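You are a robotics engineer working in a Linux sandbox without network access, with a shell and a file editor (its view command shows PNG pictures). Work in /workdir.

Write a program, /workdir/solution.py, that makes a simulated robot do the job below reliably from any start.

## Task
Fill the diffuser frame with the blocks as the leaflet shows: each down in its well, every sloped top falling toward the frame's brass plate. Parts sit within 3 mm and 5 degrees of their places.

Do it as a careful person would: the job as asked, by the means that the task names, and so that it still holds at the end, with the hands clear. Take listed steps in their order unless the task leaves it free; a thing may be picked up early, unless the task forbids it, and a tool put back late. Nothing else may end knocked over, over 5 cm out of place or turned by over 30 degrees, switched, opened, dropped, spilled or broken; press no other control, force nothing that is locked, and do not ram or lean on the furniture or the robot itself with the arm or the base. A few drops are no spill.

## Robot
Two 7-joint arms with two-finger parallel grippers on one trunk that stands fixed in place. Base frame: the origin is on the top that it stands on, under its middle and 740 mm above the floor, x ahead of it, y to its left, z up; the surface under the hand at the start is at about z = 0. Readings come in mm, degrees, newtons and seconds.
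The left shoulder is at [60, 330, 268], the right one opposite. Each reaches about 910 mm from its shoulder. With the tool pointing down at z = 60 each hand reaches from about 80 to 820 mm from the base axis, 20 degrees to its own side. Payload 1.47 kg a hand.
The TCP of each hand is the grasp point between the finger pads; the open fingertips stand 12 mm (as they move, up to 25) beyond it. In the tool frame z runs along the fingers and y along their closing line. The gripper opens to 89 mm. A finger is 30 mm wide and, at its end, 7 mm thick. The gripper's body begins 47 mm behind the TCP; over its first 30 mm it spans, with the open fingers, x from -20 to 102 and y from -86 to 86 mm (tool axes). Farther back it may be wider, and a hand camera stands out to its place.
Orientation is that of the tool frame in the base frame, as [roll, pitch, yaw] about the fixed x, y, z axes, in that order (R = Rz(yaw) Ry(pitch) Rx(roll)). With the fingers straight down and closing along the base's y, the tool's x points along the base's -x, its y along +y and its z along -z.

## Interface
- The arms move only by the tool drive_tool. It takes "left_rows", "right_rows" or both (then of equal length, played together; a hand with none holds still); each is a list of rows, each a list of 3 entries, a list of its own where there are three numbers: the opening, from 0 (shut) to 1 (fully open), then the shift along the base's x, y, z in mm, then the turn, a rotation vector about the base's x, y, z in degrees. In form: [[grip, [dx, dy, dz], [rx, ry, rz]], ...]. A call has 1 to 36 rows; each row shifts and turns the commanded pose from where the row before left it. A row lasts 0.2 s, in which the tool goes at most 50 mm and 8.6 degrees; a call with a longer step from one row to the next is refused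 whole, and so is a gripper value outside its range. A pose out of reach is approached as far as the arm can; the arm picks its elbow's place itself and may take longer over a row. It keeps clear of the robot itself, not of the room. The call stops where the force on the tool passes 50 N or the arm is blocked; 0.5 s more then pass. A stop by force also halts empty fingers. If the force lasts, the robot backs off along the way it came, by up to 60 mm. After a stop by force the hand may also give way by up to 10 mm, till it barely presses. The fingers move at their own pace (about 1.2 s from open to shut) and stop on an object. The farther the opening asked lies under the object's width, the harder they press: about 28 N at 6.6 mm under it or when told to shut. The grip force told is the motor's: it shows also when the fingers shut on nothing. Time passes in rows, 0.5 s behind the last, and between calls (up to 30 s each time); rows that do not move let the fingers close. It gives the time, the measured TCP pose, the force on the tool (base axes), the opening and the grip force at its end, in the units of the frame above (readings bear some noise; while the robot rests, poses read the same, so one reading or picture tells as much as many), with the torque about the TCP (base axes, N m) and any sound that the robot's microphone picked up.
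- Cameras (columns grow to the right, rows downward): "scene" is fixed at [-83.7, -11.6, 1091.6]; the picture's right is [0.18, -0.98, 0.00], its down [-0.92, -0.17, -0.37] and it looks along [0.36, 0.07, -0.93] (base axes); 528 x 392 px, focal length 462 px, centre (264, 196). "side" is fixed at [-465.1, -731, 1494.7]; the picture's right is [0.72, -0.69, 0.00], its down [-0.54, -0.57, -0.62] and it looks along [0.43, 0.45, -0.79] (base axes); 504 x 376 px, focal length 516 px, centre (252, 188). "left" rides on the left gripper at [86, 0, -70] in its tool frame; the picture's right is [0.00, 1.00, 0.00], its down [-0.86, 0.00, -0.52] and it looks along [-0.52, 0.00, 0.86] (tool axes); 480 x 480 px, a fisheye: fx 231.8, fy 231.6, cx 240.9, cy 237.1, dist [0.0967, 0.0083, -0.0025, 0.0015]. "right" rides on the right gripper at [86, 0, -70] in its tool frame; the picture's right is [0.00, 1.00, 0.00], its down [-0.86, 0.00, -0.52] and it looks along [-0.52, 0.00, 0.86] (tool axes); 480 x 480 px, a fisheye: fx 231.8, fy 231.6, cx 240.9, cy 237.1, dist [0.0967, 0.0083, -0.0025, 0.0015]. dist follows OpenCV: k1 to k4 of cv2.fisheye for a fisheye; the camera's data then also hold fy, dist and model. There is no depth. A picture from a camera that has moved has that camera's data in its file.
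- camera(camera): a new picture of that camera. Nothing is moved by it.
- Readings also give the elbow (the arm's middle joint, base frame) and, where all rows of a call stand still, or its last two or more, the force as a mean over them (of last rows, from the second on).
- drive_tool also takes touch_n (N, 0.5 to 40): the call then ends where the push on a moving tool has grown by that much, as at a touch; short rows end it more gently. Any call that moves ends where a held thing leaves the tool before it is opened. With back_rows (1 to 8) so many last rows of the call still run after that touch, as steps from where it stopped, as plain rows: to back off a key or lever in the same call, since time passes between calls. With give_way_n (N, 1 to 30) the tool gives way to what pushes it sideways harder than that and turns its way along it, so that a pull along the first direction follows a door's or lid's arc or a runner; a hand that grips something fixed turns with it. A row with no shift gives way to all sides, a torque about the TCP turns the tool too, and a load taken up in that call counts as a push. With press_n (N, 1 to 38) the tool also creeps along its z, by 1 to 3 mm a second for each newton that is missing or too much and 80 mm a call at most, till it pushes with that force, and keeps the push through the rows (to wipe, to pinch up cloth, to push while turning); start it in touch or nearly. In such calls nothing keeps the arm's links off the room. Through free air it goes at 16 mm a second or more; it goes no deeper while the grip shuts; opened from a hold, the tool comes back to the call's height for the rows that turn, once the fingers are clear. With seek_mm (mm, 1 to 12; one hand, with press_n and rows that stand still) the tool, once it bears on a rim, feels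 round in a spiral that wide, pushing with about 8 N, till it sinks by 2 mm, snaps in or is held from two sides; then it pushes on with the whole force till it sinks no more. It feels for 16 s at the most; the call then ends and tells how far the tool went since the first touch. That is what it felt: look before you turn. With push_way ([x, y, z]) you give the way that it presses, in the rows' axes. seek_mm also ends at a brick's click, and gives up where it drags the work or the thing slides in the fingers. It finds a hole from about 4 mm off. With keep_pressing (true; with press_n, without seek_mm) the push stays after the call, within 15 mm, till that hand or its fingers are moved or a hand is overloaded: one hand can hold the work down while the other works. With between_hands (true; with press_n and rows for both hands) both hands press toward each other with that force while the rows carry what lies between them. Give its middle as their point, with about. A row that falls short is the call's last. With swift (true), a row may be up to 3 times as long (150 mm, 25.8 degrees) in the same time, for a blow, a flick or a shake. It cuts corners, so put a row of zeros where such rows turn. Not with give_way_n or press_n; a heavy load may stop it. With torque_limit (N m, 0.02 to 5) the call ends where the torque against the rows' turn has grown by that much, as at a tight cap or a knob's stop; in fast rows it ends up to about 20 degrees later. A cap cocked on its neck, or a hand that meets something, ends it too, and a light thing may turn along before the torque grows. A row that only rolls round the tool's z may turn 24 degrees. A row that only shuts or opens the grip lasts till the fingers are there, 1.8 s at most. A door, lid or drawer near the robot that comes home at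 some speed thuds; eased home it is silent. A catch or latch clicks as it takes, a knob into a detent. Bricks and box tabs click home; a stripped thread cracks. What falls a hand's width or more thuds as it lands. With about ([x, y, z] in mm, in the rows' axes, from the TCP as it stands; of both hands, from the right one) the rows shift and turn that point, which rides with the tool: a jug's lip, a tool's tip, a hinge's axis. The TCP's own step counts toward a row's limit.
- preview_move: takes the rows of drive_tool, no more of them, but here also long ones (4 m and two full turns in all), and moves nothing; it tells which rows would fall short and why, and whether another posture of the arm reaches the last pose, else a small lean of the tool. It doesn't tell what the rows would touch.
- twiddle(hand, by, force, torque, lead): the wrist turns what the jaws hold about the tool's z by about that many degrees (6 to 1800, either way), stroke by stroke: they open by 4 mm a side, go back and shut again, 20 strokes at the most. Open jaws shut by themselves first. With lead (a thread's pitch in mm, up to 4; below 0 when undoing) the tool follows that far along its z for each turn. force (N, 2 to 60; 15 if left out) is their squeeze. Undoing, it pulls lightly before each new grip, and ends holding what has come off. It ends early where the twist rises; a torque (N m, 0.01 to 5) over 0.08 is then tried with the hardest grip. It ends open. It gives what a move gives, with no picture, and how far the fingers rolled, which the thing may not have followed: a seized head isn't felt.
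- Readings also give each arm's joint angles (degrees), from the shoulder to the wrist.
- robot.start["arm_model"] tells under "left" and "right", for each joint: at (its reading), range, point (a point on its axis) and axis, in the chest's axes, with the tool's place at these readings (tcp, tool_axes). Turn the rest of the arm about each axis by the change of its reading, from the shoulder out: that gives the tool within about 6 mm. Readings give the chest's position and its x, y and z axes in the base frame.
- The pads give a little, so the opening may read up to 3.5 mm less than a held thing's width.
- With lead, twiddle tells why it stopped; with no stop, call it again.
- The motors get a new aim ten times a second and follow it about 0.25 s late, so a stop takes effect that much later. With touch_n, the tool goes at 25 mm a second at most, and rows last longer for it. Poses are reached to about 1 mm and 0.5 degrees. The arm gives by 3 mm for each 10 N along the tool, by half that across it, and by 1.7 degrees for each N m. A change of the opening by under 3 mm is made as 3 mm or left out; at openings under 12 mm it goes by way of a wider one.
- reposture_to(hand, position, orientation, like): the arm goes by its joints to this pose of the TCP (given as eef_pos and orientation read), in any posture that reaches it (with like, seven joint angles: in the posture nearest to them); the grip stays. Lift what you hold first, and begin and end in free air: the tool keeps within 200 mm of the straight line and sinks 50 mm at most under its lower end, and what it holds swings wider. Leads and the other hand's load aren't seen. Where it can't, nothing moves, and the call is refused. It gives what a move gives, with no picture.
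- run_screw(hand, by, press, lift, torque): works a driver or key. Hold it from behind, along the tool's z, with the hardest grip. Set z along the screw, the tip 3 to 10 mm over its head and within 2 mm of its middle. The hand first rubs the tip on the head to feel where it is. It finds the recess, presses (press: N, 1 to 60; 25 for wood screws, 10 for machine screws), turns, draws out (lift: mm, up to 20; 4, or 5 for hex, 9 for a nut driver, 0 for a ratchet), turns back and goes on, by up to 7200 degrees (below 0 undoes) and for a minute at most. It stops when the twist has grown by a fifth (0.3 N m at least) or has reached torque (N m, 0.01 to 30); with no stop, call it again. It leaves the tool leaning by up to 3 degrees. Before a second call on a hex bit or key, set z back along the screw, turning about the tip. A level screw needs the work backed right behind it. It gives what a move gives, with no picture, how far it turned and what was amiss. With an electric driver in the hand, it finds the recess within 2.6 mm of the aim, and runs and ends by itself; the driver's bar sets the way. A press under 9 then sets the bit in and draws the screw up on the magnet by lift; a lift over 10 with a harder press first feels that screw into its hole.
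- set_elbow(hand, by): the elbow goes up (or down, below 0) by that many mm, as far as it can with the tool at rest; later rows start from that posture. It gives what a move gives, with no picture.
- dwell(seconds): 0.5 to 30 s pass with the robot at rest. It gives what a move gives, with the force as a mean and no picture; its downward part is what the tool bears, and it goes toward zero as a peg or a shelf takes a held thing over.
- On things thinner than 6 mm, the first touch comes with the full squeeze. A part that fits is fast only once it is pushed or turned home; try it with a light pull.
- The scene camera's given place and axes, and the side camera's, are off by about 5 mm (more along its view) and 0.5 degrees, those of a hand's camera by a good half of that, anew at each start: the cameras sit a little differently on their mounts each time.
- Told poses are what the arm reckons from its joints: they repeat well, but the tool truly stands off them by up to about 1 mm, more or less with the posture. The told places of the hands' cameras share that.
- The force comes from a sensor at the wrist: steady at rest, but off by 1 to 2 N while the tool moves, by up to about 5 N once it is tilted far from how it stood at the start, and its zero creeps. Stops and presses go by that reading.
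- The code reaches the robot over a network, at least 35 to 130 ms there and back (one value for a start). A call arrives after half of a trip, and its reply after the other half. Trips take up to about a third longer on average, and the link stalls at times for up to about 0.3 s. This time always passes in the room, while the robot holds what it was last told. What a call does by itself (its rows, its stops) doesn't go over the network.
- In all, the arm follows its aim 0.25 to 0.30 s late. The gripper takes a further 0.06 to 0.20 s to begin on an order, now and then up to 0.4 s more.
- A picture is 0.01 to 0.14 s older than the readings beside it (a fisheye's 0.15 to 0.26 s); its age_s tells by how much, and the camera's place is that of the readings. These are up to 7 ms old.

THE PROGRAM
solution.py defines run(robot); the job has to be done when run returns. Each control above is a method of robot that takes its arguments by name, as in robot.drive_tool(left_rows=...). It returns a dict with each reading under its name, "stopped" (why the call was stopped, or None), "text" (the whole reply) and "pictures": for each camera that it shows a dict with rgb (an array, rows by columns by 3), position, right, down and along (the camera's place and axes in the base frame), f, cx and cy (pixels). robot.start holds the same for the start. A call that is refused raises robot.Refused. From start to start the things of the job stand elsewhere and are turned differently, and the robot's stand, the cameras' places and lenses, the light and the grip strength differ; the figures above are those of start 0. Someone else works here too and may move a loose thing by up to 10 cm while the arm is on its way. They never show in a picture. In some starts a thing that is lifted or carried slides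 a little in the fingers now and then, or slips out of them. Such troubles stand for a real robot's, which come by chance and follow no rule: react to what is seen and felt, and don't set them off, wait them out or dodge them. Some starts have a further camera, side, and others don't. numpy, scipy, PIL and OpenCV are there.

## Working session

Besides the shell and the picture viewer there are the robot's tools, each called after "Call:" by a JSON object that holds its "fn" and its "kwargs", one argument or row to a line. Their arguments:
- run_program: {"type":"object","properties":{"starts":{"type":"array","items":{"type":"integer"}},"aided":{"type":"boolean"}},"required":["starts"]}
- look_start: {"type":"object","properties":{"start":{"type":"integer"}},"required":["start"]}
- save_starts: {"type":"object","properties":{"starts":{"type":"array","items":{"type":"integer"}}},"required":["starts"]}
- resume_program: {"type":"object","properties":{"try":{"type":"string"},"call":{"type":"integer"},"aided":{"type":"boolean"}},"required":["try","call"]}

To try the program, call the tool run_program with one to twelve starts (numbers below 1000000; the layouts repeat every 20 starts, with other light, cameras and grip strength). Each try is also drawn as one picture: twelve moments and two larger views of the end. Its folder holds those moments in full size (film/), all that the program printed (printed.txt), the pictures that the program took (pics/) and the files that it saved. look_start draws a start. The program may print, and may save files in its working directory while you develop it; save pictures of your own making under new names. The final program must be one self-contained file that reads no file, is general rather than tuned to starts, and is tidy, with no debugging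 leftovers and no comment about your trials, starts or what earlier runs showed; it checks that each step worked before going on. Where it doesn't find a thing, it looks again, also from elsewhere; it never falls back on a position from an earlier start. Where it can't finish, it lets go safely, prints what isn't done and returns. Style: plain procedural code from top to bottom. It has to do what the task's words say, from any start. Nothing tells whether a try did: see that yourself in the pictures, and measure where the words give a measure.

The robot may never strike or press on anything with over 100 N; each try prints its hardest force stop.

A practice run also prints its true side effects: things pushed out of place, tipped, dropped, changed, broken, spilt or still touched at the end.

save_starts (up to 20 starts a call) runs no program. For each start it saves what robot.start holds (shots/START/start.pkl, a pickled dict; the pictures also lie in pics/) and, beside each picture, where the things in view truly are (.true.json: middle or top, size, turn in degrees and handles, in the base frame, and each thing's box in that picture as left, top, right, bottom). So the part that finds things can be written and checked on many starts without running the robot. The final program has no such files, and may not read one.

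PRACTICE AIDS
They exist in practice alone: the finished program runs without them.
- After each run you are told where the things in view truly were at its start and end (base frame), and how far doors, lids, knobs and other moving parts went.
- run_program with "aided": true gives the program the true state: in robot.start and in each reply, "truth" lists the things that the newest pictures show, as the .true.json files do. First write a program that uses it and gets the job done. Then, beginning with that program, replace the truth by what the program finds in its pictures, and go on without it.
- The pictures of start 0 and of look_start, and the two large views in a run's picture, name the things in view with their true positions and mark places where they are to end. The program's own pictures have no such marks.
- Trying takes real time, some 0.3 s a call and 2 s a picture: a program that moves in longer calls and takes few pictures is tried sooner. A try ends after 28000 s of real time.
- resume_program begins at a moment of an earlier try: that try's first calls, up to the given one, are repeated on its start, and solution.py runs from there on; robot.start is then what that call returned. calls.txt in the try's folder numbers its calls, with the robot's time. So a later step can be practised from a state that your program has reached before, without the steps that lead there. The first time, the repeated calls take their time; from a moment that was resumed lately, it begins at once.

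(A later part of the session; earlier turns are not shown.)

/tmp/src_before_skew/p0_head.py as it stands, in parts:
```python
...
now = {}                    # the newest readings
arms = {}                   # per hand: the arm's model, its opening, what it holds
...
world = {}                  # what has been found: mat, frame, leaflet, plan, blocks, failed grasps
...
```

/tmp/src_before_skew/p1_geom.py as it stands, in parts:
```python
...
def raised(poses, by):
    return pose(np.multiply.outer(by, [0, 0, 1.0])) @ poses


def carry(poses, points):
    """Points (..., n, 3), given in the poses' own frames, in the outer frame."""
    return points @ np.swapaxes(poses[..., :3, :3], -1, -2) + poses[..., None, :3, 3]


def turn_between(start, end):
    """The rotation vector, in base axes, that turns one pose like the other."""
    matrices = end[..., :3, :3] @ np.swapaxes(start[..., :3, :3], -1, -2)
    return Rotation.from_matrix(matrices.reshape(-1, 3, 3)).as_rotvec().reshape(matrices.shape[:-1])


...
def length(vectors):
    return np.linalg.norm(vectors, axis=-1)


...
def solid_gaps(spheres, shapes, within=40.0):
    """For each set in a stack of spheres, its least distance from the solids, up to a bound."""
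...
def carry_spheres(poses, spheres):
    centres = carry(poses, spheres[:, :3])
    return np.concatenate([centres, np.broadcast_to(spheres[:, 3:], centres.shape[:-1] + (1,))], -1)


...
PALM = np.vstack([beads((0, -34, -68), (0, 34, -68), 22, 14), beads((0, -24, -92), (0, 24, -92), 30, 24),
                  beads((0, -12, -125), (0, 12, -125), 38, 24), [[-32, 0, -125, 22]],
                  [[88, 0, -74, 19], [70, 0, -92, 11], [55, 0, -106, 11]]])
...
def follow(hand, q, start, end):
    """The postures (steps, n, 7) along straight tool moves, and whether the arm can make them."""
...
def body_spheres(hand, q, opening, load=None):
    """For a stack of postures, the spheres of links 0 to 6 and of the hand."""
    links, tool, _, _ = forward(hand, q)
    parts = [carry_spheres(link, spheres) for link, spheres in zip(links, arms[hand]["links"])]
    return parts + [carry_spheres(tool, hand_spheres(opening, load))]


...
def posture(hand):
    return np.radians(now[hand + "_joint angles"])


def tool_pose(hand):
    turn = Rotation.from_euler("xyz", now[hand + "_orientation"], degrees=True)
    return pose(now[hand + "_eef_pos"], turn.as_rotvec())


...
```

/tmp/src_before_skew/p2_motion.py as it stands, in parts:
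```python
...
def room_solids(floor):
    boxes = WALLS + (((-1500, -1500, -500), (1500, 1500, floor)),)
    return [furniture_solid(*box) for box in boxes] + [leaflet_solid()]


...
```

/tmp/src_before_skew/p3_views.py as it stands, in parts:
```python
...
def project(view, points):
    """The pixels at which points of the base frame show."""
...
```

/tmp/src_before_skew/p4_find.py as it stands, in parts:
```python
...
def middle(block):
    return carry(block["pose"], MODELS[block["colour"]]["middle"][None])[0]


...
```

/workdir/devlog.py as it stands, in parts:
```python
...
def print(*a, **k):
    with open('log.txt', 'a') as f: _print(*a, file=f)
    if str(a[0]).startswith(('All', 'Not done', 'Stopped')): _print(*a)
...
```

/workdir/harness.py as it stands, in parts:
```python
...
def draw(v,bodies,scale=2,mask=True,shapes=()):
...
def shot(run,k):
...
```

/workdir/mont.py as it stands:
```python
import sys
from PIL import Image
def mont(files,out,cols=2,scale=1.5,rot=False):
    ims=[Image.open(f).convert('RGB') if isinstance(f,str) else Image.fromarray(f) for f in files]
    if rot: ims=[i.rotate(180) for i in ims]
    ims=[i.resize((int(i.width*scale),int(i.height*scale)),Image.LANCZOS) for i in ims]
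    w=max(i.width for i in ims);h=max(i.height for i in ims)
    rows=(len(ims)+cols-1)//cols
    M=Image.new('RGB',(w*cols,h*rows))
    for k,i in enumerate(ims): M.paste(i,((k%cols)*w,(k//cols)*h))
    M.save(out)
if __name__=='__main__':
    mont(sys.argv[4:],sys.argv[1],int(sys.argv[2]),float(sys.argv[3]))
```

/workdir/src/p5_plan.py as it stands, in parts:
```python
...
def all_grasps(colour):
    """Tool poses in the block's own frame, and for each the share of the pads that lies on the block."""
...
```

Call:
{"fn": "run_program", "kwargs": {
  "starts": [8,17,13],
  "aided": true
}}

```text
start 8: the program ran to its end; ended at 1307 s after 652 calls; force stops 0; side effects: none; picture: runs/024_start8/film.png
truly, at the start (base frame, mm): diffuser block middle [274.0, -243.0, 31.0], turned -94.0 degrees; diffuser block middle [369.0, 232.0, 44.0], turned 89.0 degrees; diffuser block middle [369.0, -328.0, 56.0], turned 6.0 degrees; diffuser block middle [369.0, 147.0, 31.0], turned -175.0 degrees; diffuser block middle [369.0, -413.0, 44.0], turned -90.0 degrees; diffuser block middle [441.0, -230.0, 44.0], turned -131.0 degrees; diffuser block middle [234.0, -388.0, 69.0], turned -95.0 degrees; diffuser block middle [274.0, 232.0, 31.0], turned -93.0 degrees; diffuser block middle [464.0, 232.0, 69.0], turned -6.0 degrees; diffuser block middle [464.0, -328.0, 56.0], turned -177.0 degrees; diffuser block middle [222.0, 317.0, 56.0], turned 120.0 degrees; diffuser block middle [274.0, 147.0, 31.0], turned -174.0 degrees; diffuser block middle [144.0, -452.0, 61.0], turned -112.0 degrees; diffuser block middle [267.0, 424.0, 20.0], turned 176.0 degrees; diffuser block middle [369.0, -243.0, 31.0], turned -180.0 degrees; diffuser frame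 middle [378.0, -48.0, 22.0], turned -90.0 degrees
truly, at the end (base frame, mm): diffuser block middle [333.0, -94.0, 43.0], turned -90.0 degrees; diffuser block middle [379.0, 43.0, 56.0], turned -90.0 degrees; diffuser block middle [369.0, -328.0, 56.0], turned 6.0 degrees; diffuser block middle [333.0, 42.0, 43.0], turned -90.0 degrees; diffuser block middle [334.0, -138.0, 56.0], turned -90.0 degrees; diffuser block middle [424.0, -94.0, 56.0], turned -90.0 degrees; diffuser block middle [234.0, -388.0, 69.0], turned -95.0 degrees; diffuser block middle [379.0, -49.0, 43.0], turned -90.0 degrees; diffuser block middle [464.0, 232.0, 69.0], turned -6.0 degrees; diffuser block middle [464.0, -328.0, 56.0], turned -177.0 degrees; diffuser block middle [325.0, 204.0, 56.0], turned 0.0 degrees; diffuser block middle [424.0, -3.0, 43.0], turned -90.0 degrees; diffuser block middle [144.0, -452.0, 61.0], turned -112.0 degrees; diffuser block middle [163.0, 427.0, 20.0], turned 173.0 degrees; diffuser block middle [425.0, -138.0, 43.0], turned -90.0 degrees; diffuser frame middle [378.0, -48.0, 22.0], turned -90.0 degrees
Stopped: no yellow block could be taken where it was
Not done: these blocks are not in their wells: 1 yellow, 3 red, 3 blue.

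start 17: the program ran to its end; ended at 1415 s after 718 calls; force stops 1, the hardest at 50 N; side effects: none; picture: runs/024_start17/film.png
truly, at the start (base frame, mm): diffuser block middle [274.0, -93.0, 31.0], turned -94.0 degrees; diffuser block middle [163.0, 516.0, 20.0], turned 112.0 degrees; diffuser block middle [369.0, -178.0, 56.0], turned 6.0 degrees; diffuser block middle [369.0, 297.0, 31.0], turned -175.0 degrees; diffuser block middle [369.0, -263.0, 44.0], turned -90.0 degrees; diffuser block middle [461.0, -73.0, 44.0], turned 3.0 degrees; diffuser block middle [142.0, -103.0, 20.0], turned 89.0 degrees; diffuser block middle [274.0, 382.0, 31.0], turned -93.0 degrees; diffuser block middle [464.0, 382.0, 69.0], turned -6.0 degrees; diffuser block middle [464.0, -178.0, 56.0], turned -177.0 degrees; diffuser block middle [369.0, 467.0, 56.0], turned -94.0 degrees; diffuser block middle [274.0, 297.0, 31.0], turned -174.0 degrees; diffuser block middle [229.0, -272.0, 69.0], turned 46.0 degrees; diffuser block middle [216.0, 449.0, 44.0], turned 64.0 degrees; diffuser block middle [369.0, -93.0, 31.0], turned -180.0 degrees; diffuser leaflet middle [624.0, 102.0, 133.0], turned -90.0 degrees
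truly, at the end (base frame, mm): diffuser block middle [334.0, 57.0, 43.0], turned -90.0 degrees; diffuser block middle [225.0, 584.0, 36.0], turned -147.0 degrees; diffuser block middle [369.0, -178.0, 56.0], turned 6.0 degrees; diffuser block middle [334.0, 193.0, 43.0], turned -90.0 degrees; diffuser block middle [334.0, 12.0, 56.0], turned -90.0 degrees; diffuser block middle [424.0, 58.0, 56.0], turned -90.0 degrees; diffuser block middle [142.0, -103.0, 20.0], turned 89.0 degrees; diffuser block middle [379.0, 102.0, 43.0], turned -90.0 degrees; diffuser block middle [464.0, 382.0, 69.0], turned -6.0 degrees; diffuser block middle [464.0, -178.0, 56.0], turned -177.0 degrees; diffuser block middle [369.0, 467.0, 56.0], turned -94.0 degrees; diffuser block middle [424.0, 148.0, 43.0], turned -90.0 degrees; diffuser block middle [229.0, -272.0, 69.0], turned 46.0 degrees; diffuser block middle [378.0, 193.0, 56.0], turned -90.0 degrees; diffuser block middle [425.0, 12.0, 43.0], turned -90.0 degrees
Stopped: the left hand stopped on its way up: stopped in row 10 (left hand): the held thing left the tool; the commanded pose is now the measured one
Not done: these blocks are not in their wells: 1 yellow, 3 red, 3 blue.

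start 13: the program ran to its end; ended at 1213 s after 622 calls; force stops 0; side effects: none; picture: runs/024_start13/film.png
truly, at the start (base frame, mm): diffuser block middle [224.0, -93.0, 31.0], turned -94.0 degrees; diffuser block middle [319.0, 382.0, 44.0], turned 89.0 degrees; diffuser block middle [188.0, -32.0, 56.0], turned -84.0 degrees; diffuser block middle [319.0, 297.0, 31.0], turned -175.0 degrees; diffuser block middle [319.0, -263.0, 44.0], turned -90.0 degrees; diffuser block middle [425.0, -76.0, 44.0], turned 73.0 degrees; diffuser block middle [83.0, -173.0, 20.0], turned 67.0 degrees; diffuser block middle [224.0, 382.0, 31.0], turned -93.0 degrees; diffuser block middle [414.0, 382.0, 69.0], turned -6.0 degrees; diffuser block middle [414.0, -178.0, 56.0], turned -177.0 degrees; diffuser block middle [319.0, 467.0, 56.0], turned -94.0 degrees; diffuser block middle [224.0, 297.0, 31.0], turned -174.0 degrees; diffuser block middle [224.0, -263.0, 69.0], turned 173.0 degrees; diffuser block middle [195.0, 452.0, 44.0], turned -172.0 degrees; diffuser block middle [319.0, -93.0, 31.0], turned -180.0 degrees; diffuser leaflet middle [574.0, 102.0, 133.0], turned -90.0 degrees
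truly, at the end (base frame, mm): diffuser block middle [284.0, 56.0, 43.0], turned -90.0 degrees; diffuser block middle [329.0, 192.0, 56.0], turned -90.0 degrees; diffuser block middle [329.0, 12.0, 68.0], turned -90.0 degrees; diffuser block middle [283.0, 193.0, 43.0], turned -90.0 degrees; diffuser block middle [284.0, 12.0, 56.0], turned -90.0 degrees; diffuser block middle [375.0, 57.0, 56.0], turned -90.0 degrees; diffuser block middle [374.0, 102.0, 81.0], turned -90.0 degrees; diffuser block middle [329.0, 102.0, 43.0], turned -90.0 degrees; diffuser block middle [329.0, 147.0, 81.0], turned -90.0 degrees; diffuser block middle [284.0, 103.0, 68.0], turned -90.0 degrees; diffuser block middle [374.0, 192.0, 68.0], turned -90.0 degrees; diffuser block middle [375.0, 148.0, 43.0], turned -90.0 degrees; diffuser block middle [329.0, 57.0, 81.0], turned -90.0 degrees; diffuser block middle [284.0, 147.0, 56.0], turned -90.0 degrees; diffuser block middle [374.0, 12.0, 43.0], turned -90.0 degrees; diffuser frame middle [329.0, 102.0, 22.0], turned -90.0 degrees
All blocks are in their wells.
```

```bash
cd /workdir && for s in 8 17 13; do echo == $s; awk '/DRAG/{p=1} p' runs/024_start$s/log.txt | grep -vE "tour|REPOSTURE|frame moved|grip #|confirm #.* True|MOVE white|drive off.*None$" | sed -E 's/frame \(.*missing/missing/; s/\| true/|/; s/ err .*//; s/pressed (\[[^]]*\]) (\[[^]]*\]).*/pressed \1 \2/' | grep -vE "^ +(blue|red) " | cut -c1-170 | head -$([ $s = 17 ] && echo 60 || echo 26); done
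```

```text
== 8
[  61|  81] DRAG left yellow (267.4 423.4 20.0) yaw 176.2 tilt 90.0 shift [-110.    0.] lean 30
[ 113|  97]    drive off [0.0, 0.2, 7.0] F [-0.3, -0.4, 0.5] w 13.6 stopped in row 10 (left hand): the force on the tool changed by as much as was asked; the 
[ 118| 100]    pressed [2.8, 0.2, -0.1] [1.0, 1.0, 8.1]
[ 168| 132]    not found again yellow (272.0 408.8 20.0) yaw 179.7 tilt 90.0 0.023584945226011702  | [222.0, 317.0, 56.0] yaw 120.0 tilt 0
[ 168| 144] survey done #30 missing [0, 0, 0, 0] seated 0
        yellow (162.5 424.1 20.0) yaw 173.6 tilt 90.0  | [162.0, 424.0, 20.0] yaw 174.0 tilt 90
[ 439| 318] MOVE yellow right (441.1 -230.6 43.4) yaw -131.7 tilt 0.0 lean 0>0 along depth 41 open 60 cost -4.8 -> (1, 1)
[ 492| 353] MOVE yellow left (369.1 231.2 43.4) yaw 89.1 tilt 0.0 lean 0>0 across depth 41 open 60 cost -4.6 -> (-2, 0)
[ 548| 389] MOVE yellow right (369.5 -413.4 43.4) yaw -90.2 tilt 0.0 lean 0>0 along depth 41 open 60 cost -4.4 -> (2, -1)
[ 598| 439] MOVE red left (221.9 316.4 55.9) yaw 119.6 tilt 0.0 lean 8>8 across depth 29 open 60 cost -4.8 -> (323.6 205.1 8.0) yaw 0.0 tilt 0.0
[ 658| 469]    drive off [0.1, -0.7, 1.2] F [0.1, -0.1, 0.1] w 40.0 stopped in row 11 (left hand): the force on the tool changed by as much as was asked; the 
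[ 662| 554] DRAG left yellow (162.5 424.1 20.0) yaw 173.6 tilt 90.0 shift [130.   0.] lean 30
[ 709| 567]    drive off [-0.3, -0.2, 7.0] F [0.2, -0.1, 0.3] w 13.9 stopped in row 9 (left hand): the force on the tool changed by as much as was asked; the c
[ 715| 569]    pressed [0.3, 0.3, -39.9] [-2.8, 1.2, 5.3]
Looking again: no yellow block could be taken where it was
[ 766| 605] survey done #88 missing [0, 0, 0, 0] seated 8
        yellow (163.3 426.2 20.0) yaw 173.2 tilt 90.0  | [163.0, 427.0, 20.0] yaw 173.0 tilt 90
Looking again: no yellow block could be taken where it was
[ 844| 752] survey done #100 missing [0, 0, 0, 0] seated 8
        yellow (163.6 426.3 20.0) yaw 173.3 tilt 90.0  | [163.0, 427.0, 20.0] yaw 173.0 tilt 90
Looking again: no yellow block could be taken where it was
[ 924| 907] survey done #112 missing [0, 0, 0, 0] seated 8
        yellow (163.2 426.5 20.0) yaw 173.2 tilt 90.0  | [163.0, 427.0, 20.0] yaw 173.0 tilt 90
Looking again: no yellow block could be taken where it was
[1002|1047] survey done #124 missing [0, 0, 0, 0] seated 8
        yellow (163.8 425.9 20.0) yaw 173.0 tilt 90.0  | [163.0, 427.0, 20.0] yaw 173.0 tilt 90
== 17
[  57|  88] DRAG left yellow (163.4 515.7 20.0) yaw 81.0 tilt 90.0 shift [ 0. 75.] lean 45
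[ 107| 102]    drive off [-0.7, -0.5, 7.3] F [-0.2, -0.6, -0.4] w 13.6 stopped in row 9 (left hand): the force on the tool changed by as much as was asked; the c
[ 110| 104]    pressed [0.6, 0.8, -0.4] [-0.9, -3.3, 8.3]
[ 157| 142]    not found again yellow (177.7 527.1 20.0) yaw -111.6 tilt 90.0 0.07349158391772719  | [164.0, 591.0, 20.0] yaw 112.0 tilt 90
[ 157| 146] survey done #30 missing [0, 0, 0, 0] seated 0
        yellow (164.6 590.8 20.0) yaw 128.7 tilt 90.0  | [164.0, 591.0, 20.0] yaw 112.0 tilt 90
[ 418| 311] MOVE yellow right (460.6 -74.0 43.4) yaw 2.8 tilt 0.0 lean 0>0 along depth 41 open 60 cost -4.8 -> (1, 1)
[ 469| 344] MOVE yellow right (368.5 -263.7 43.4) yaw -90.3 tilt 0.0 lean 0>0 along depth 41 open 60 cost -4.4 -> (2, -1)
[ 519| 377] MOVE yellow left (215.9 449.0 43.4) yaw 63.9 tilt 0.0 lean 0>0 across depth 39 open 60 cost -4.3 -> (-2, 0)
[ 574| 431] DRAG left yellow (164.6 590.8 20.0) yaw 128.7 tilt 90.0 shift [-42. -17.] lean 45
[ 610| 441]    drive off [0.4, 0.3, 7.1] F [-0.1, -0.4, 0.2] w 13.9 stopped in row 9 (left hand): the force on the tool changed by as much as was asked; the c
[ 612| 443]    pressed [1.0, 1.1, -0.2] [0.2, 0.6, 7.2]
Looking again: no yellow block could be taken where it was
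[ 658| 474]    not found again yellow (163.9 583.5 20.0) yaw -62.4 tilt 90.0 0.1560108604116142  | [124.0, 576.0, 20.0] yaw 112.0 tilt 90
[ 658| 480] survey done #83 missing [0, 0, 0, 0] seated 8
        yellow (124.5 575.4 20.0) yaw 139.8 tilt 90.0  | [124.0, 576.0, 20.0] yaw 112.0 tilt 90
[ 658| 488] MOVE yellow left (124.5 575.4 20.0) yaw 139.8 tilt 90.0 lean 60>30 along depth 31 open 60 cost -3.2 -> (263.0 355.6 8.0) yaw 90.0 tilt 0.0
[ 699| 504]    drive off [0.6, -0.5, -114.8] F [-0.1, 0.3, 0.1] w 0.0 stopped in row 5 (left hand): the held thing left the tool; the commanded pose is now the 
[ 699| 504] GET CLEAR left Trouble('the left hand stopped on its way up: stopped in row 5 (left hand): the held thing left the tool; the commanded pose is now the measure
Looking again: the left hand stopped on its way up: stopped in row 5 (left hand): the held thing left the tool; the commanded pose is now the measured one
[ 758| 553] survey done #97 missing [0, 0, 0, 0] seated 8
        yellow (119.4 581.4 20.0) yaw 145.2 tilt 90.0  | [118.0, 582.0, 20.0] yaw -108.0 tilt 90
[ 758| 576] MOVE yellow left (119.4 581.4 20.0) yaw 145.2 tilt 90.0 lean 74>16 along depth 25 open 60 cost -1.6 -> (263.0 355.6 8.0) yaw 90.0 tilt 0.0
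[ 814| 597]    drive off [-0.1, 0.1, 4.9] F [-0.3, 0.6, 1.6] w 59.8 stopped in row 6 (left hand): the force on the tool changed by as much as was asked; the c
[ 814| 597] GET CLEAR left Trouble("the left hand did not get down: stopped in row 6 (left hand): the force on the tool changed by as much as was asked; the commanded pos
Looking again: the left hand did not get down: stopped in row 6 (left hand): the force on the tool changed by as much as was asked; the commanded pose now lies on the row
[ 887| 664] survey done #110 missing [0, 0, 0, 0] seated 8
        yellow (119.7 580.5 20.0) yaw 107.5 tilt 90.0  | [118.0, 582.0, 20.0] yaw -108.0 tilt 90
[ 887| 699] MOVE yellow left (119.7 580.5 20.0) yaw 107.5 tilt 90.0 lean 74>16 along depth 25 open 60 cost 0.0 -> (263.0 355.6 8.0) yaw 90.0 tilt 0.0
[ 940| 717]    drive off [-0.7, 0.4, 5.1] F [0.0, 0.2, 0.8] w 59.8 stopped in row 6 (left hand): the force on the tool changed by as much as was asked; the c
[ 940| 717] GET CLEAR left Trouble("the left hand did not get down: stopped in row 6 (left hand): the force on the tool changed by as much as was asked; the commanded pos
Looking again: the left hand did not get down: stopped in row 6 (left hand): the force on the tool changed by as much as was asked; the commanded pose now lies on the row
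[ 990| 752] survey done #124 missing [0, 0, 0, 0] seated 8
        yellow (119.2 580.8 20.0) yaw 149.6 tilt 90.0  | [118.0, 582.0, 20.0] yaw -108.0 tilt 90
[ 990| 780] MOVE yellow left (119.2 580.8 20.0) yaw 149.6 tilt 90.0 lean 74>16 along depth 25 open 60 cost 4.4 -> (263.0 355.6 8.0) yaw 90.0 tilt 0.0
[1043| 801]    drive off [-0.7, 0.4, 5.2] F [-0.4, 0.0, 1.3] w 59.8 stopped in row 6 (left hand): the force on the tool changed by as much as was asked; the c
[1043| 801] GET CLEAR left Trouble("the left hand did not get down: stopped in row 6 (left hand): the force on the tool changed by as much as was asked; the commanded pos
Looking again: the left hand did not get down: stopped in row 6 (left hand): the force on the tool changed by as much as was asked; the commanded pose now lies on the row
[1093| 841] survey done #138 missing [0, 0, 0, 0] seated 8
        yellow (119.2 581.6 20.0) yaw 148.2 tilt 90.0  | [118.0, 582.0, 20.0] yaw -108.0 tilt 90
[1093| 877] DRAG left yellow (119.2 581.6 20.0) yaw 148.2 tilt 90.0 shift [-42. -17.] lean 15
Looking again: the left arm stopped on its way: stopped (left hand): the force on the tool passed its limit at 50 N (the readings are from after the stop); the commanded 
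[1175| 919] survey done #150 missing [0, 0, 0, 0] seated 8
        yellow (119.1 581.2 20.0) yaw 148.0 tilt 90.0  | [118.0, 582.0, 20.0] yaw -108.0 tilt 90
[1175| 966] DRAG left yellow (119.1 581.2 20.0) yaw 148.0 tilt 90.0 shift [-42. -17.] lean 30
[1227| 983]    drive off [-0.2, -0.2, 7.4] F [-0.2, 0.6, 1.3] w 13.9 stopped in row 9 (left hand): the force on the tool changed by as much as was asked; the c
[1230| 984]    pressed [-0.3, 2.4, -0.1] [3.8, 1.7, 8.8]
Looking again: no yellow block could be taken where it was
[1277|1014] survey done #163 missing [0, 0, 0, 0] seated 8
        yellow (74.8 568.7 18.4) yaw 128.4 tilt 87.8  | [76.0, 567.0, 20.0] yaw 100.0 tilt 90
[1277|1017] MOVE yellow left (74.8 568.7 18.4) yaw 128.4 tilt 87.8 lean 13>75 along depth 34 open 60 cost -3.6 -> (263.0 355.6 8.0) yaw 90.0 tilt 0.0
[1313|1034]    drive off [-0.3, -0.1, -101.3] F [0.0, 0.0, 0.2] w 19.7 stopped in row 5 (left hand): the held thing left the tool; the commanded pose is now the 
[1313|1034] GET CLEAR left Trouble('the left hand stopped on its way up: stopped in row 5 (left hand): the held thing left the tool; the commanded pose is now the measure
Looking again: the left hand stopped on its way up: stopped in row 5 (left hand): the held thing left the tool; the commanded pose is now the measured one
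[1370|1085] survey done #177 missing [0, 0, 0, 0] seated 8
        yellow (76.8 566.2 20.0) yaw 136.0 tilt 90.0  | [75.0, 567.0, 20.0] yaw -98.0 tilt 90
[1370|1090] MOVE yellow left (76.8 566.2 20.0) yaw 136.0 tilt 90.0 lean 60>30 along depth 42 open 60 cost -3.6 -> (263.0 355.6 8.0) yaw 90.0 tilt 0.0
[1413|1109]    drive off [0.1, 0.4, 0.2] F [-0.2, 0.4, 0.2] w 25.5 stopped in row 10 (left hand): the held thing left the tool; the commanded pose is now the
[1413|1109] GET CLEAR left Trouble('the left hand stopped on its way up: stopped in row 10 (left hand): the held thing left the tool; the commanded pose is now the measur
Stopped: the left hand stopped on its way up: stopped in row 10 (left hand): the held thing left the tool; the commanded pose is now the measured one
== 13
[  57|  79] DRAG right blue (83.4 -171.9 20.0) yaw 67.2 tilt 90.0 shift [ 25. -52.] lean 45
[ 102|  91]    drive off [-0.7, 0.1, 7.2] F [0.4, 0.2, 0.4] w 14.0 stopped in row 9 (right hand): the force on the tool changed by as much as was asked; the 
[ 105|  93]    pressed [1.6, 2.2, 0.2] [-1.7, 4.5, 8.3]
[ 154| 130] survey done #30 missing [0, 0, 0, 0] seated 0
[ 426| 306] MOVE yellow right (424.8 -75.2 43.4) yaw 72.6 tilt 0.0 lean 0>0 along depth 41 open 60 cost -4.7 -> (1, 1)
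[ 482| 337] MOVE yellow left (318.6 383.3 43.4) yaw 89.4 tilt 0.0 lean 8>8 across depth 24 open 60 cost -3.8 -> (-2, 0)
[ 537| 373] MOVE yellow right (318.9 -262.1 43.4) yaw -90.3 tilt 0.0 lean 0>0 along depth 25 open 60 cost -2.7 -> (2, -1)
[ 588| 406] MOVE yellow left (194.7 453.1 43.4) yaw -171.2 tilt 0.0 lean 8>8 along depth 35 open 60 cost -3.7 -> (-1, -1)
[ 641| 445] MOVE red right (187.6 -31.2 55.9) yaw -83.3 tilt 0.0 lean 0>0 across depth 56 open 60 cost -4.7 -> (2, 0)
[ 696| 489] MOVE red right (413.9 -177.2 55.9) yaw -177.3 tilt 0.0 lean 0>0 along depth 46 open 60 cost -4.3 -> (0, -1)
[ 756| 524] MOVE red left (318.9 468.3 55.9) yaw -93.5 tilt 0.0 lean 0>0 across depth 37 open 60 cost -4.4 -> (-2, 1)
[ 805| 559] MOVE blue left (414.2 382.9 68.4) yaw -6.0 tilt 0.0 lean 0>0 along depth 36 open 60 cost -4.5 -> (-1, 0)
[ 853| 589] MOVE blue right (223.9 -262.4 68.4) yaw 173.2 tilt 0.0 lean 0>0 along depth 46 open 60 cost -4.3 -> (1, 0)
[ 905| 634] MOVE blue right (72.9 -195.4 20.0) yaw -167.9 tilt 90.0 lean 15>15 along depth 97 open 60 cost -3.6 -> (375.8 -182.1 28.0) yaw 151.1 tilt 90.0
[ 938| 647] GET CLEAR right Trouble('the fingers did not shut on the blue block')
Looking again: the fingers did not shut on the blue block
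[ 996| 687] survey done #114 missing [0, 0, 0, 0] seated 14
[ 996| 745] MOVE blue right (87.7 -204.5 20.0) yaw -132.5 tilt 90.0 lean 45>45 along depth 29 open 60 cost -1.6 -> (333.3 -152.1 8.0) yaw 0.0 tilt 0.0
[1101| 811] MOVE blue right (332.3 -153.3 68.4) yaw 0.0 tilt 0.0 lean 0>0 along depth 49 open 60 cost -4.4 -> (0, 1)
[1203| 880] survey done #138 missing [0, 0, 0, 0] seated 15
All blocks are in their wells.
[1213| 887] end
```

```bash
cd /workdir && grep -E "confirm #(8[34]|9[78]|13[89]|16[34]|17[78]) |REPOSTURE stopped|tour .* #149" runs/024_start17/log.txt | cut -c1-330 | sed -E 's/\(the readings.*pose is now the measured one//' ; cat > t_dbg.py <<'E'
from harness import *
ims=[]
for k in (83,84,97,98,138,164):
    v=shot('024_start17',k); b=[b for b in world['blocks'] if b['colour']=='yellow' and not b['well']]
    ims.append(draw(v,[('yellow',b[0]['pose'])] if b else [],1,mask=False)); print(k,v['camera'],tool_pose('left')[:3,3].round(),now['left_joint angles'])
mont(ims,'/tmp/m.png',3,0.85)
E
python t_dbg.py
```

```text
[ 684| 497]    confirm #83 True yellow None (124.1 576.4 20.0) yaw 139.9 tilt 90.0 score 0.68 n 40 rolled [0.54]  | true [124.0, 576.0, 20.0] yaw 112.0 tilt 90 err [0.1, 0.4, -0.0]
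[ 692| 501]    confirm #84 True yellow None (124.3 576.0 20.0) yaw 139.8 tilt 90.0 score 0.64 n 80 rolled [0.54]  | true [124.0, 576.0, 20.0] yaw 112.0 tilt 90 err [0.3, 0.0, -0.0]
[ 802| 592]    confirm #97 True yellow None (119.4 581.8 20.0) yaw 144.6 tilt 90.0 score 0.72 n 35 rolled [0.59]  | true [118.0, 582.0, 20.0] yaw -108.0 tilt 90 err [1.4, -0.2, -0.0]
[ 810| 595]    confirm #98 True yellow None (118.6 581.6 20.0) yaw 137.5 tilt 90.0 score 0.66 n 111 rolled [0.48]  | true [118.0, 582.0, 20.0] yaw -108.0 tilt 90 err [0.6, -0.4, -0.0]
[1126| 887]    REPOSTURE stopped (left hand): the force on the tool passed its limit at 50 N  [-61.0, -47.0, -1.0, 151.0, -16.0, 76.0, 93.0] [-52.0, -48.0, 0.0, 149.0, -13.0, 79.0, 76.0]
[1175| 914] tour 12 views up to #149
[1298|1026]    confirm #163 True yellow None (76.0 568.4 18.4) yaw 128.8 tilt 87.8 score 0.61 n 78 rolled [0.55]  | true [76.0, 567.0, 20.0] yaw 100.0 tilt 90 err [0.0, 1.4, -1.6]
[1307|1031]    confirm #164 True yellow None (76.4 568.6 18.4) yaw 128.8 tilt 87.8 score 0.59 n 156 rolled [0.44]  | true [76.0, 567.0, 20.0] yaw 100.0 tilt 90 err [0.4, 1.6, -1.6]
[1397|1101]    confirm #177 True yellow None (75.7 567.4 20.0) yaw 135.5 tilt 90.0 score 0.73 n 50 rolled [0.51]  | true [75.0, 567.0, 20.0] yaw -98.0 tilt 90 err [0.7, 0.4, -0.0]
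[1406|1105]    confirm #178 True yellow None (75.4 566.9 20.0) yaw 133.8 tilt 90.0 score 0.69 n 97 rolled [0.56]  | true [75.0, 567.0, 20.0] yaw -98.0 tilt 90 err [0.4, -0.1, -0.0]
83 left [105. 575. 222.] [-116.8, -24.0, -7.8, 154.1, 43.6, 91.3, -139.4]
84 left [105. 577.  78.] [-111.4, 2.8, -9.1, 156.6, 51.7, 71.9, -161.4]
97 left [ 93. 587. 214.] [-148.7, -0.5, 23.7, 140.7, 42.5, 103.9, -153.5]
98 left [ 93. 588.  75.] [-145.1, 25.1, 22.6, 139.5, 36.9, 81.4, -161.5]
138 left [261. 528. 272.] [-43.3, -39.4, -1.0, 143.5, -0.6, 75.8, -12.7]
164 left [ 74. 568.  80.] [-95.3, -30.1, 0.0, 171.7, 19.5, 42.4, 57.4]
```

View /tmp/m.png

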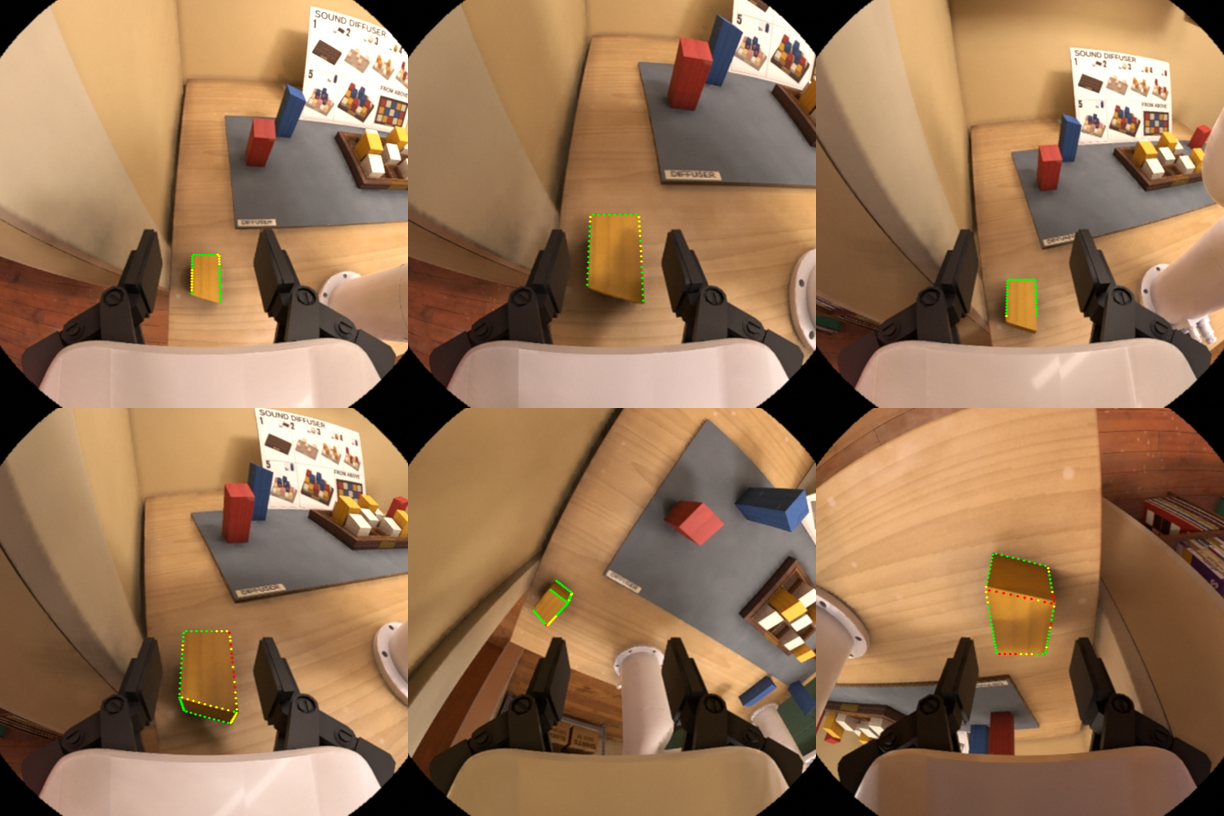

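```bash
cd /workdir && cat > t_dbg.py <<'E'
from harness import *
ims=[]
for k in (84,98,164,163):
    v=shot('024_start17',k); im=cv2.resize(v['rgb'],None,fx=2,fy=2,interpolation=cv2.INTER_CUBIC); M=raised(world['mat'],-8)
    def line(a,b,c):
        P=carry(M,np.linspace(a,b,60)); p=(project(v,P)+.5)*2-.5
        for q in p: cv2.circle(im,tuple(int(x) for x in q),1,c,-1)
    line((-420,530,0),(364,530,0),(0,255,0)); line((-420,515,0),(364,515,0),(0,0,255))
    for x,c in ((-255,(255,0,0)),(-185,(0,255,255))):
        line((x,530,0),(x,530,200),c); line((x,490,0),(x,560,0),c)
    ims.append(im[:720, :480] if k<100 else im[:720,480:])
mont(ims,'/tmp/m.png',4,0.7)
v=shot('024_start17',137); print(world['mat'][:3,3],arms['left']['opening'])
for q in ([-52,-48,0,149,-13,79,76],[-56,-47.5,0,150,-14.5,77.5,84],[-61,-47,-1,151,-16,76,93]):
    parts=body_spheres('left',np.radians([q]),60); out=[]
    for i,p in enumerate(parts):
        p=p[0]; j=(p[:,1]+p[:,3]).argmax(); out.append((i,(p[j,:3]-world['mat'][:3,3]*(1,1,0)+(0,p[j,3],0)).round().tolist()))
    print(out[2:])
E
python t_dbg.py; grep -n "reposture" runs/024_start17/calls.txt | awk '$2>1093 && $2<1132'
```

```text
[369.  101.6   8. ] 60.0
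[(2, [-254.0, 232.0, 268.0]), (3, [-461.0, 159.0, 503.0]), (4, [-301.0, 282.0, 544.0]), (5, [-243.0, 432.0, 525.0]), (6, [-171.0, 473.0, 429.0]), (7, [-235.0, 534.0, 364.0])]
[(2, [-251.0, 236.0, 268.0]), (3, [-451.0, 150.0, 504.0]), (4, [-300.0, 285.0, 541.0]), (5, [-252.0, 438.0, 519.0]), (6, [-185.0, 484.0, 422.0]), (7, [-264.0, 534.0, 360.0])]
[(2, [-248.0, 241.0, 268.0]), (3, [-440.0, 140.0, 505.0]), (4, [-303.0, 290.0, 537.0]), (5, [-271.0, 447.0, 511.0]), (6, [-208.0, 499.0, 414.0]), (7, [-197.0, 541.0, 321.0])]
557:557 1125.0 s reposture_to
558:558 1126.5 s reposture_to
559:559 1128.8 s reposture_to
560:560 1130.7 s reposture_to
```

View /tmp/m.png

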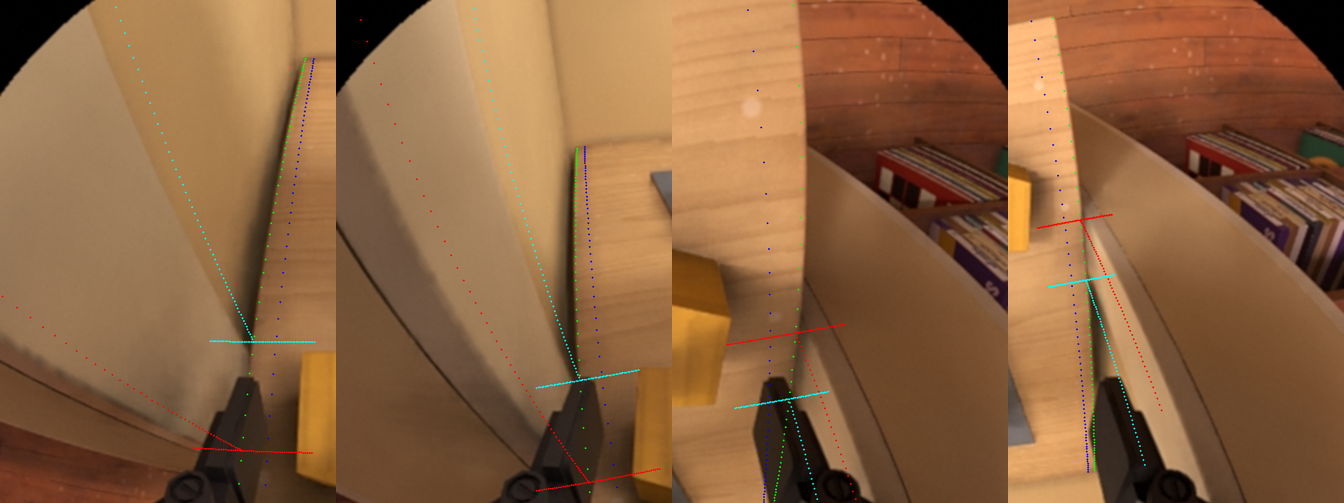

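```bash
cd /workdir && cat > t_dbg.py <<'E'
from harness import *
v=shot('024_start17',98); T=tool_pose('left'); b=[b for b in world['blocks'] if b['colour']=='yellow' and not b['well']][0]
print(T.round(2)); print('block z',middle(b))
g,_=all_grasps('yellow'); P=b['pose']@g; d=length((P[:,:2,3]-T[:2,3]))+100*length(turn_between(P,T)); G=P[d.argmin()]; print(G[:3,3])
q,_=follow('left',posture('left')[None],T[None],G[None]); parts=body_spheres('left',q[-1],60)
for i,p in enumerate(parts[4:],4):
    p=p[0]; j=np.argsort(p[:,2]-p[:,3])[:2]; print(i,'low',[(p[k,:3].round().tolist(),round(p[k,2]-p[k,3],1)) for k in j],'wall gap',solid_gaps(p[None],room_solids(-400)).round(1))
S=carry_spheres(G,PALM); print('palm low',(S[:,2]-S[:,3]).round())
E
python t_dbg.py; cat runs/0{0[7-9],1*,2*}_*/log.txt 2>/dev/null | awk '/MOVE/{m=$0; match($0,/lean [0-9]+>[0-9]+/); split(substr($0,RSTART+5,RLENGTH-5),a,">"); if(a[1]>=65||a[2]>=65){n++; print a[1]">"a[2]; f=1} else f=0} f&&/GET CLEAR/{print "   FAIL", substr($0,30,70)}' | tr '\n' ' ' | cut -c1-1500
```

```text
[[  0.3  -0.2   0.9  93. ]
 [ -0.1  -1.   -0.2 588.4]
 [  1.    0.   -0.3  75.4]
 [  0.    0.    0.    1. ]]
block z [122.5 581.1  20. ]
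[ 92.3 588.1  24.9]
4 low [([-133.0, 575.0, 316.0], np.float64(272.1)), ([-134.0, 569.0, 340.0], np.float64(296.2))] wall gap [40.]
5 low [([-138.0, 570.0, 151.0], np.float64(110.6)), ([-132.0, 592.0, 157.0], np.float64(116.7))] wall gap [40.]
6 low [([-58.0, 623.0, 69.0], np.float64(27.3)), ([-81.0, 628.0, 76.0], np.float64(34.1))] wall gap [40.]
7 low [([98.0, 552.0, 8.0], np.float64(4.5)), ([113.0, 618.0, 8.0], np.float64(4.5))] wall gap [2.1]
palm low [ 22.  22.  22.  22.  22.  22.  20.  20.  20.  21.  21.   7. 111. 107.  96.]
15>75 15>75 15>75 15>75    FAIL ouble('the yellow block is not to be made out in the left hand') 15>75 15>75 15>75 15>75 15>75 15>75 15>75    FAIL rouble("the blue block can't be taken to its place in this grip") 15>75    FAIL rouble('the right hand did not get down: out of reach') 15>75    FAIL rouble('the right hand did not get down: out of reach') 15>75    FAIL rouble('the right hand did not get down: out of reach') 15>75    FAIL rouble('no way found for the right arm') 15>75    FAIL rouble('the right hand did not get down: out of reach') 15>75    FAIL rouble('no way found for the right arm') 15>75    FAIL rouble('no way found for the right arm') 15>75 15>75 74>16    FAIL rouble('no way found for the right arm') 74>16    FAIL rouble('no way found for the right arm') 15>75 15>75 15>75 15>75 15>75 15>75 15>75 15>75 15>75 15>75 15>75 15>75 15>75 15>75 15>75 15>75 15>75 15>75 51>75 56>75 15>75 15>75    FAIL rouble('the right arm stopped on its way: stopped (right hand): the he 15>75 15>75 15>75    FAIL rouble('the right hand stopped on its way up: stopped in row 8 (right  25>75 15>75 15>75 15>75 15>75 74>16    FAIL ouble("the left hand did not get down: stopped in row 6 (left hand): t 74>16    FAIL ouble("the left hand did not get down: stopped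 in row 6 (left hand): t 74>16    FAIL ouble("the left hand did not get down: stopped in row 6 (left hand): t 13>75    FAIL ouble('the left hand stopped on its way up: stopped in row 5 (left han 
```

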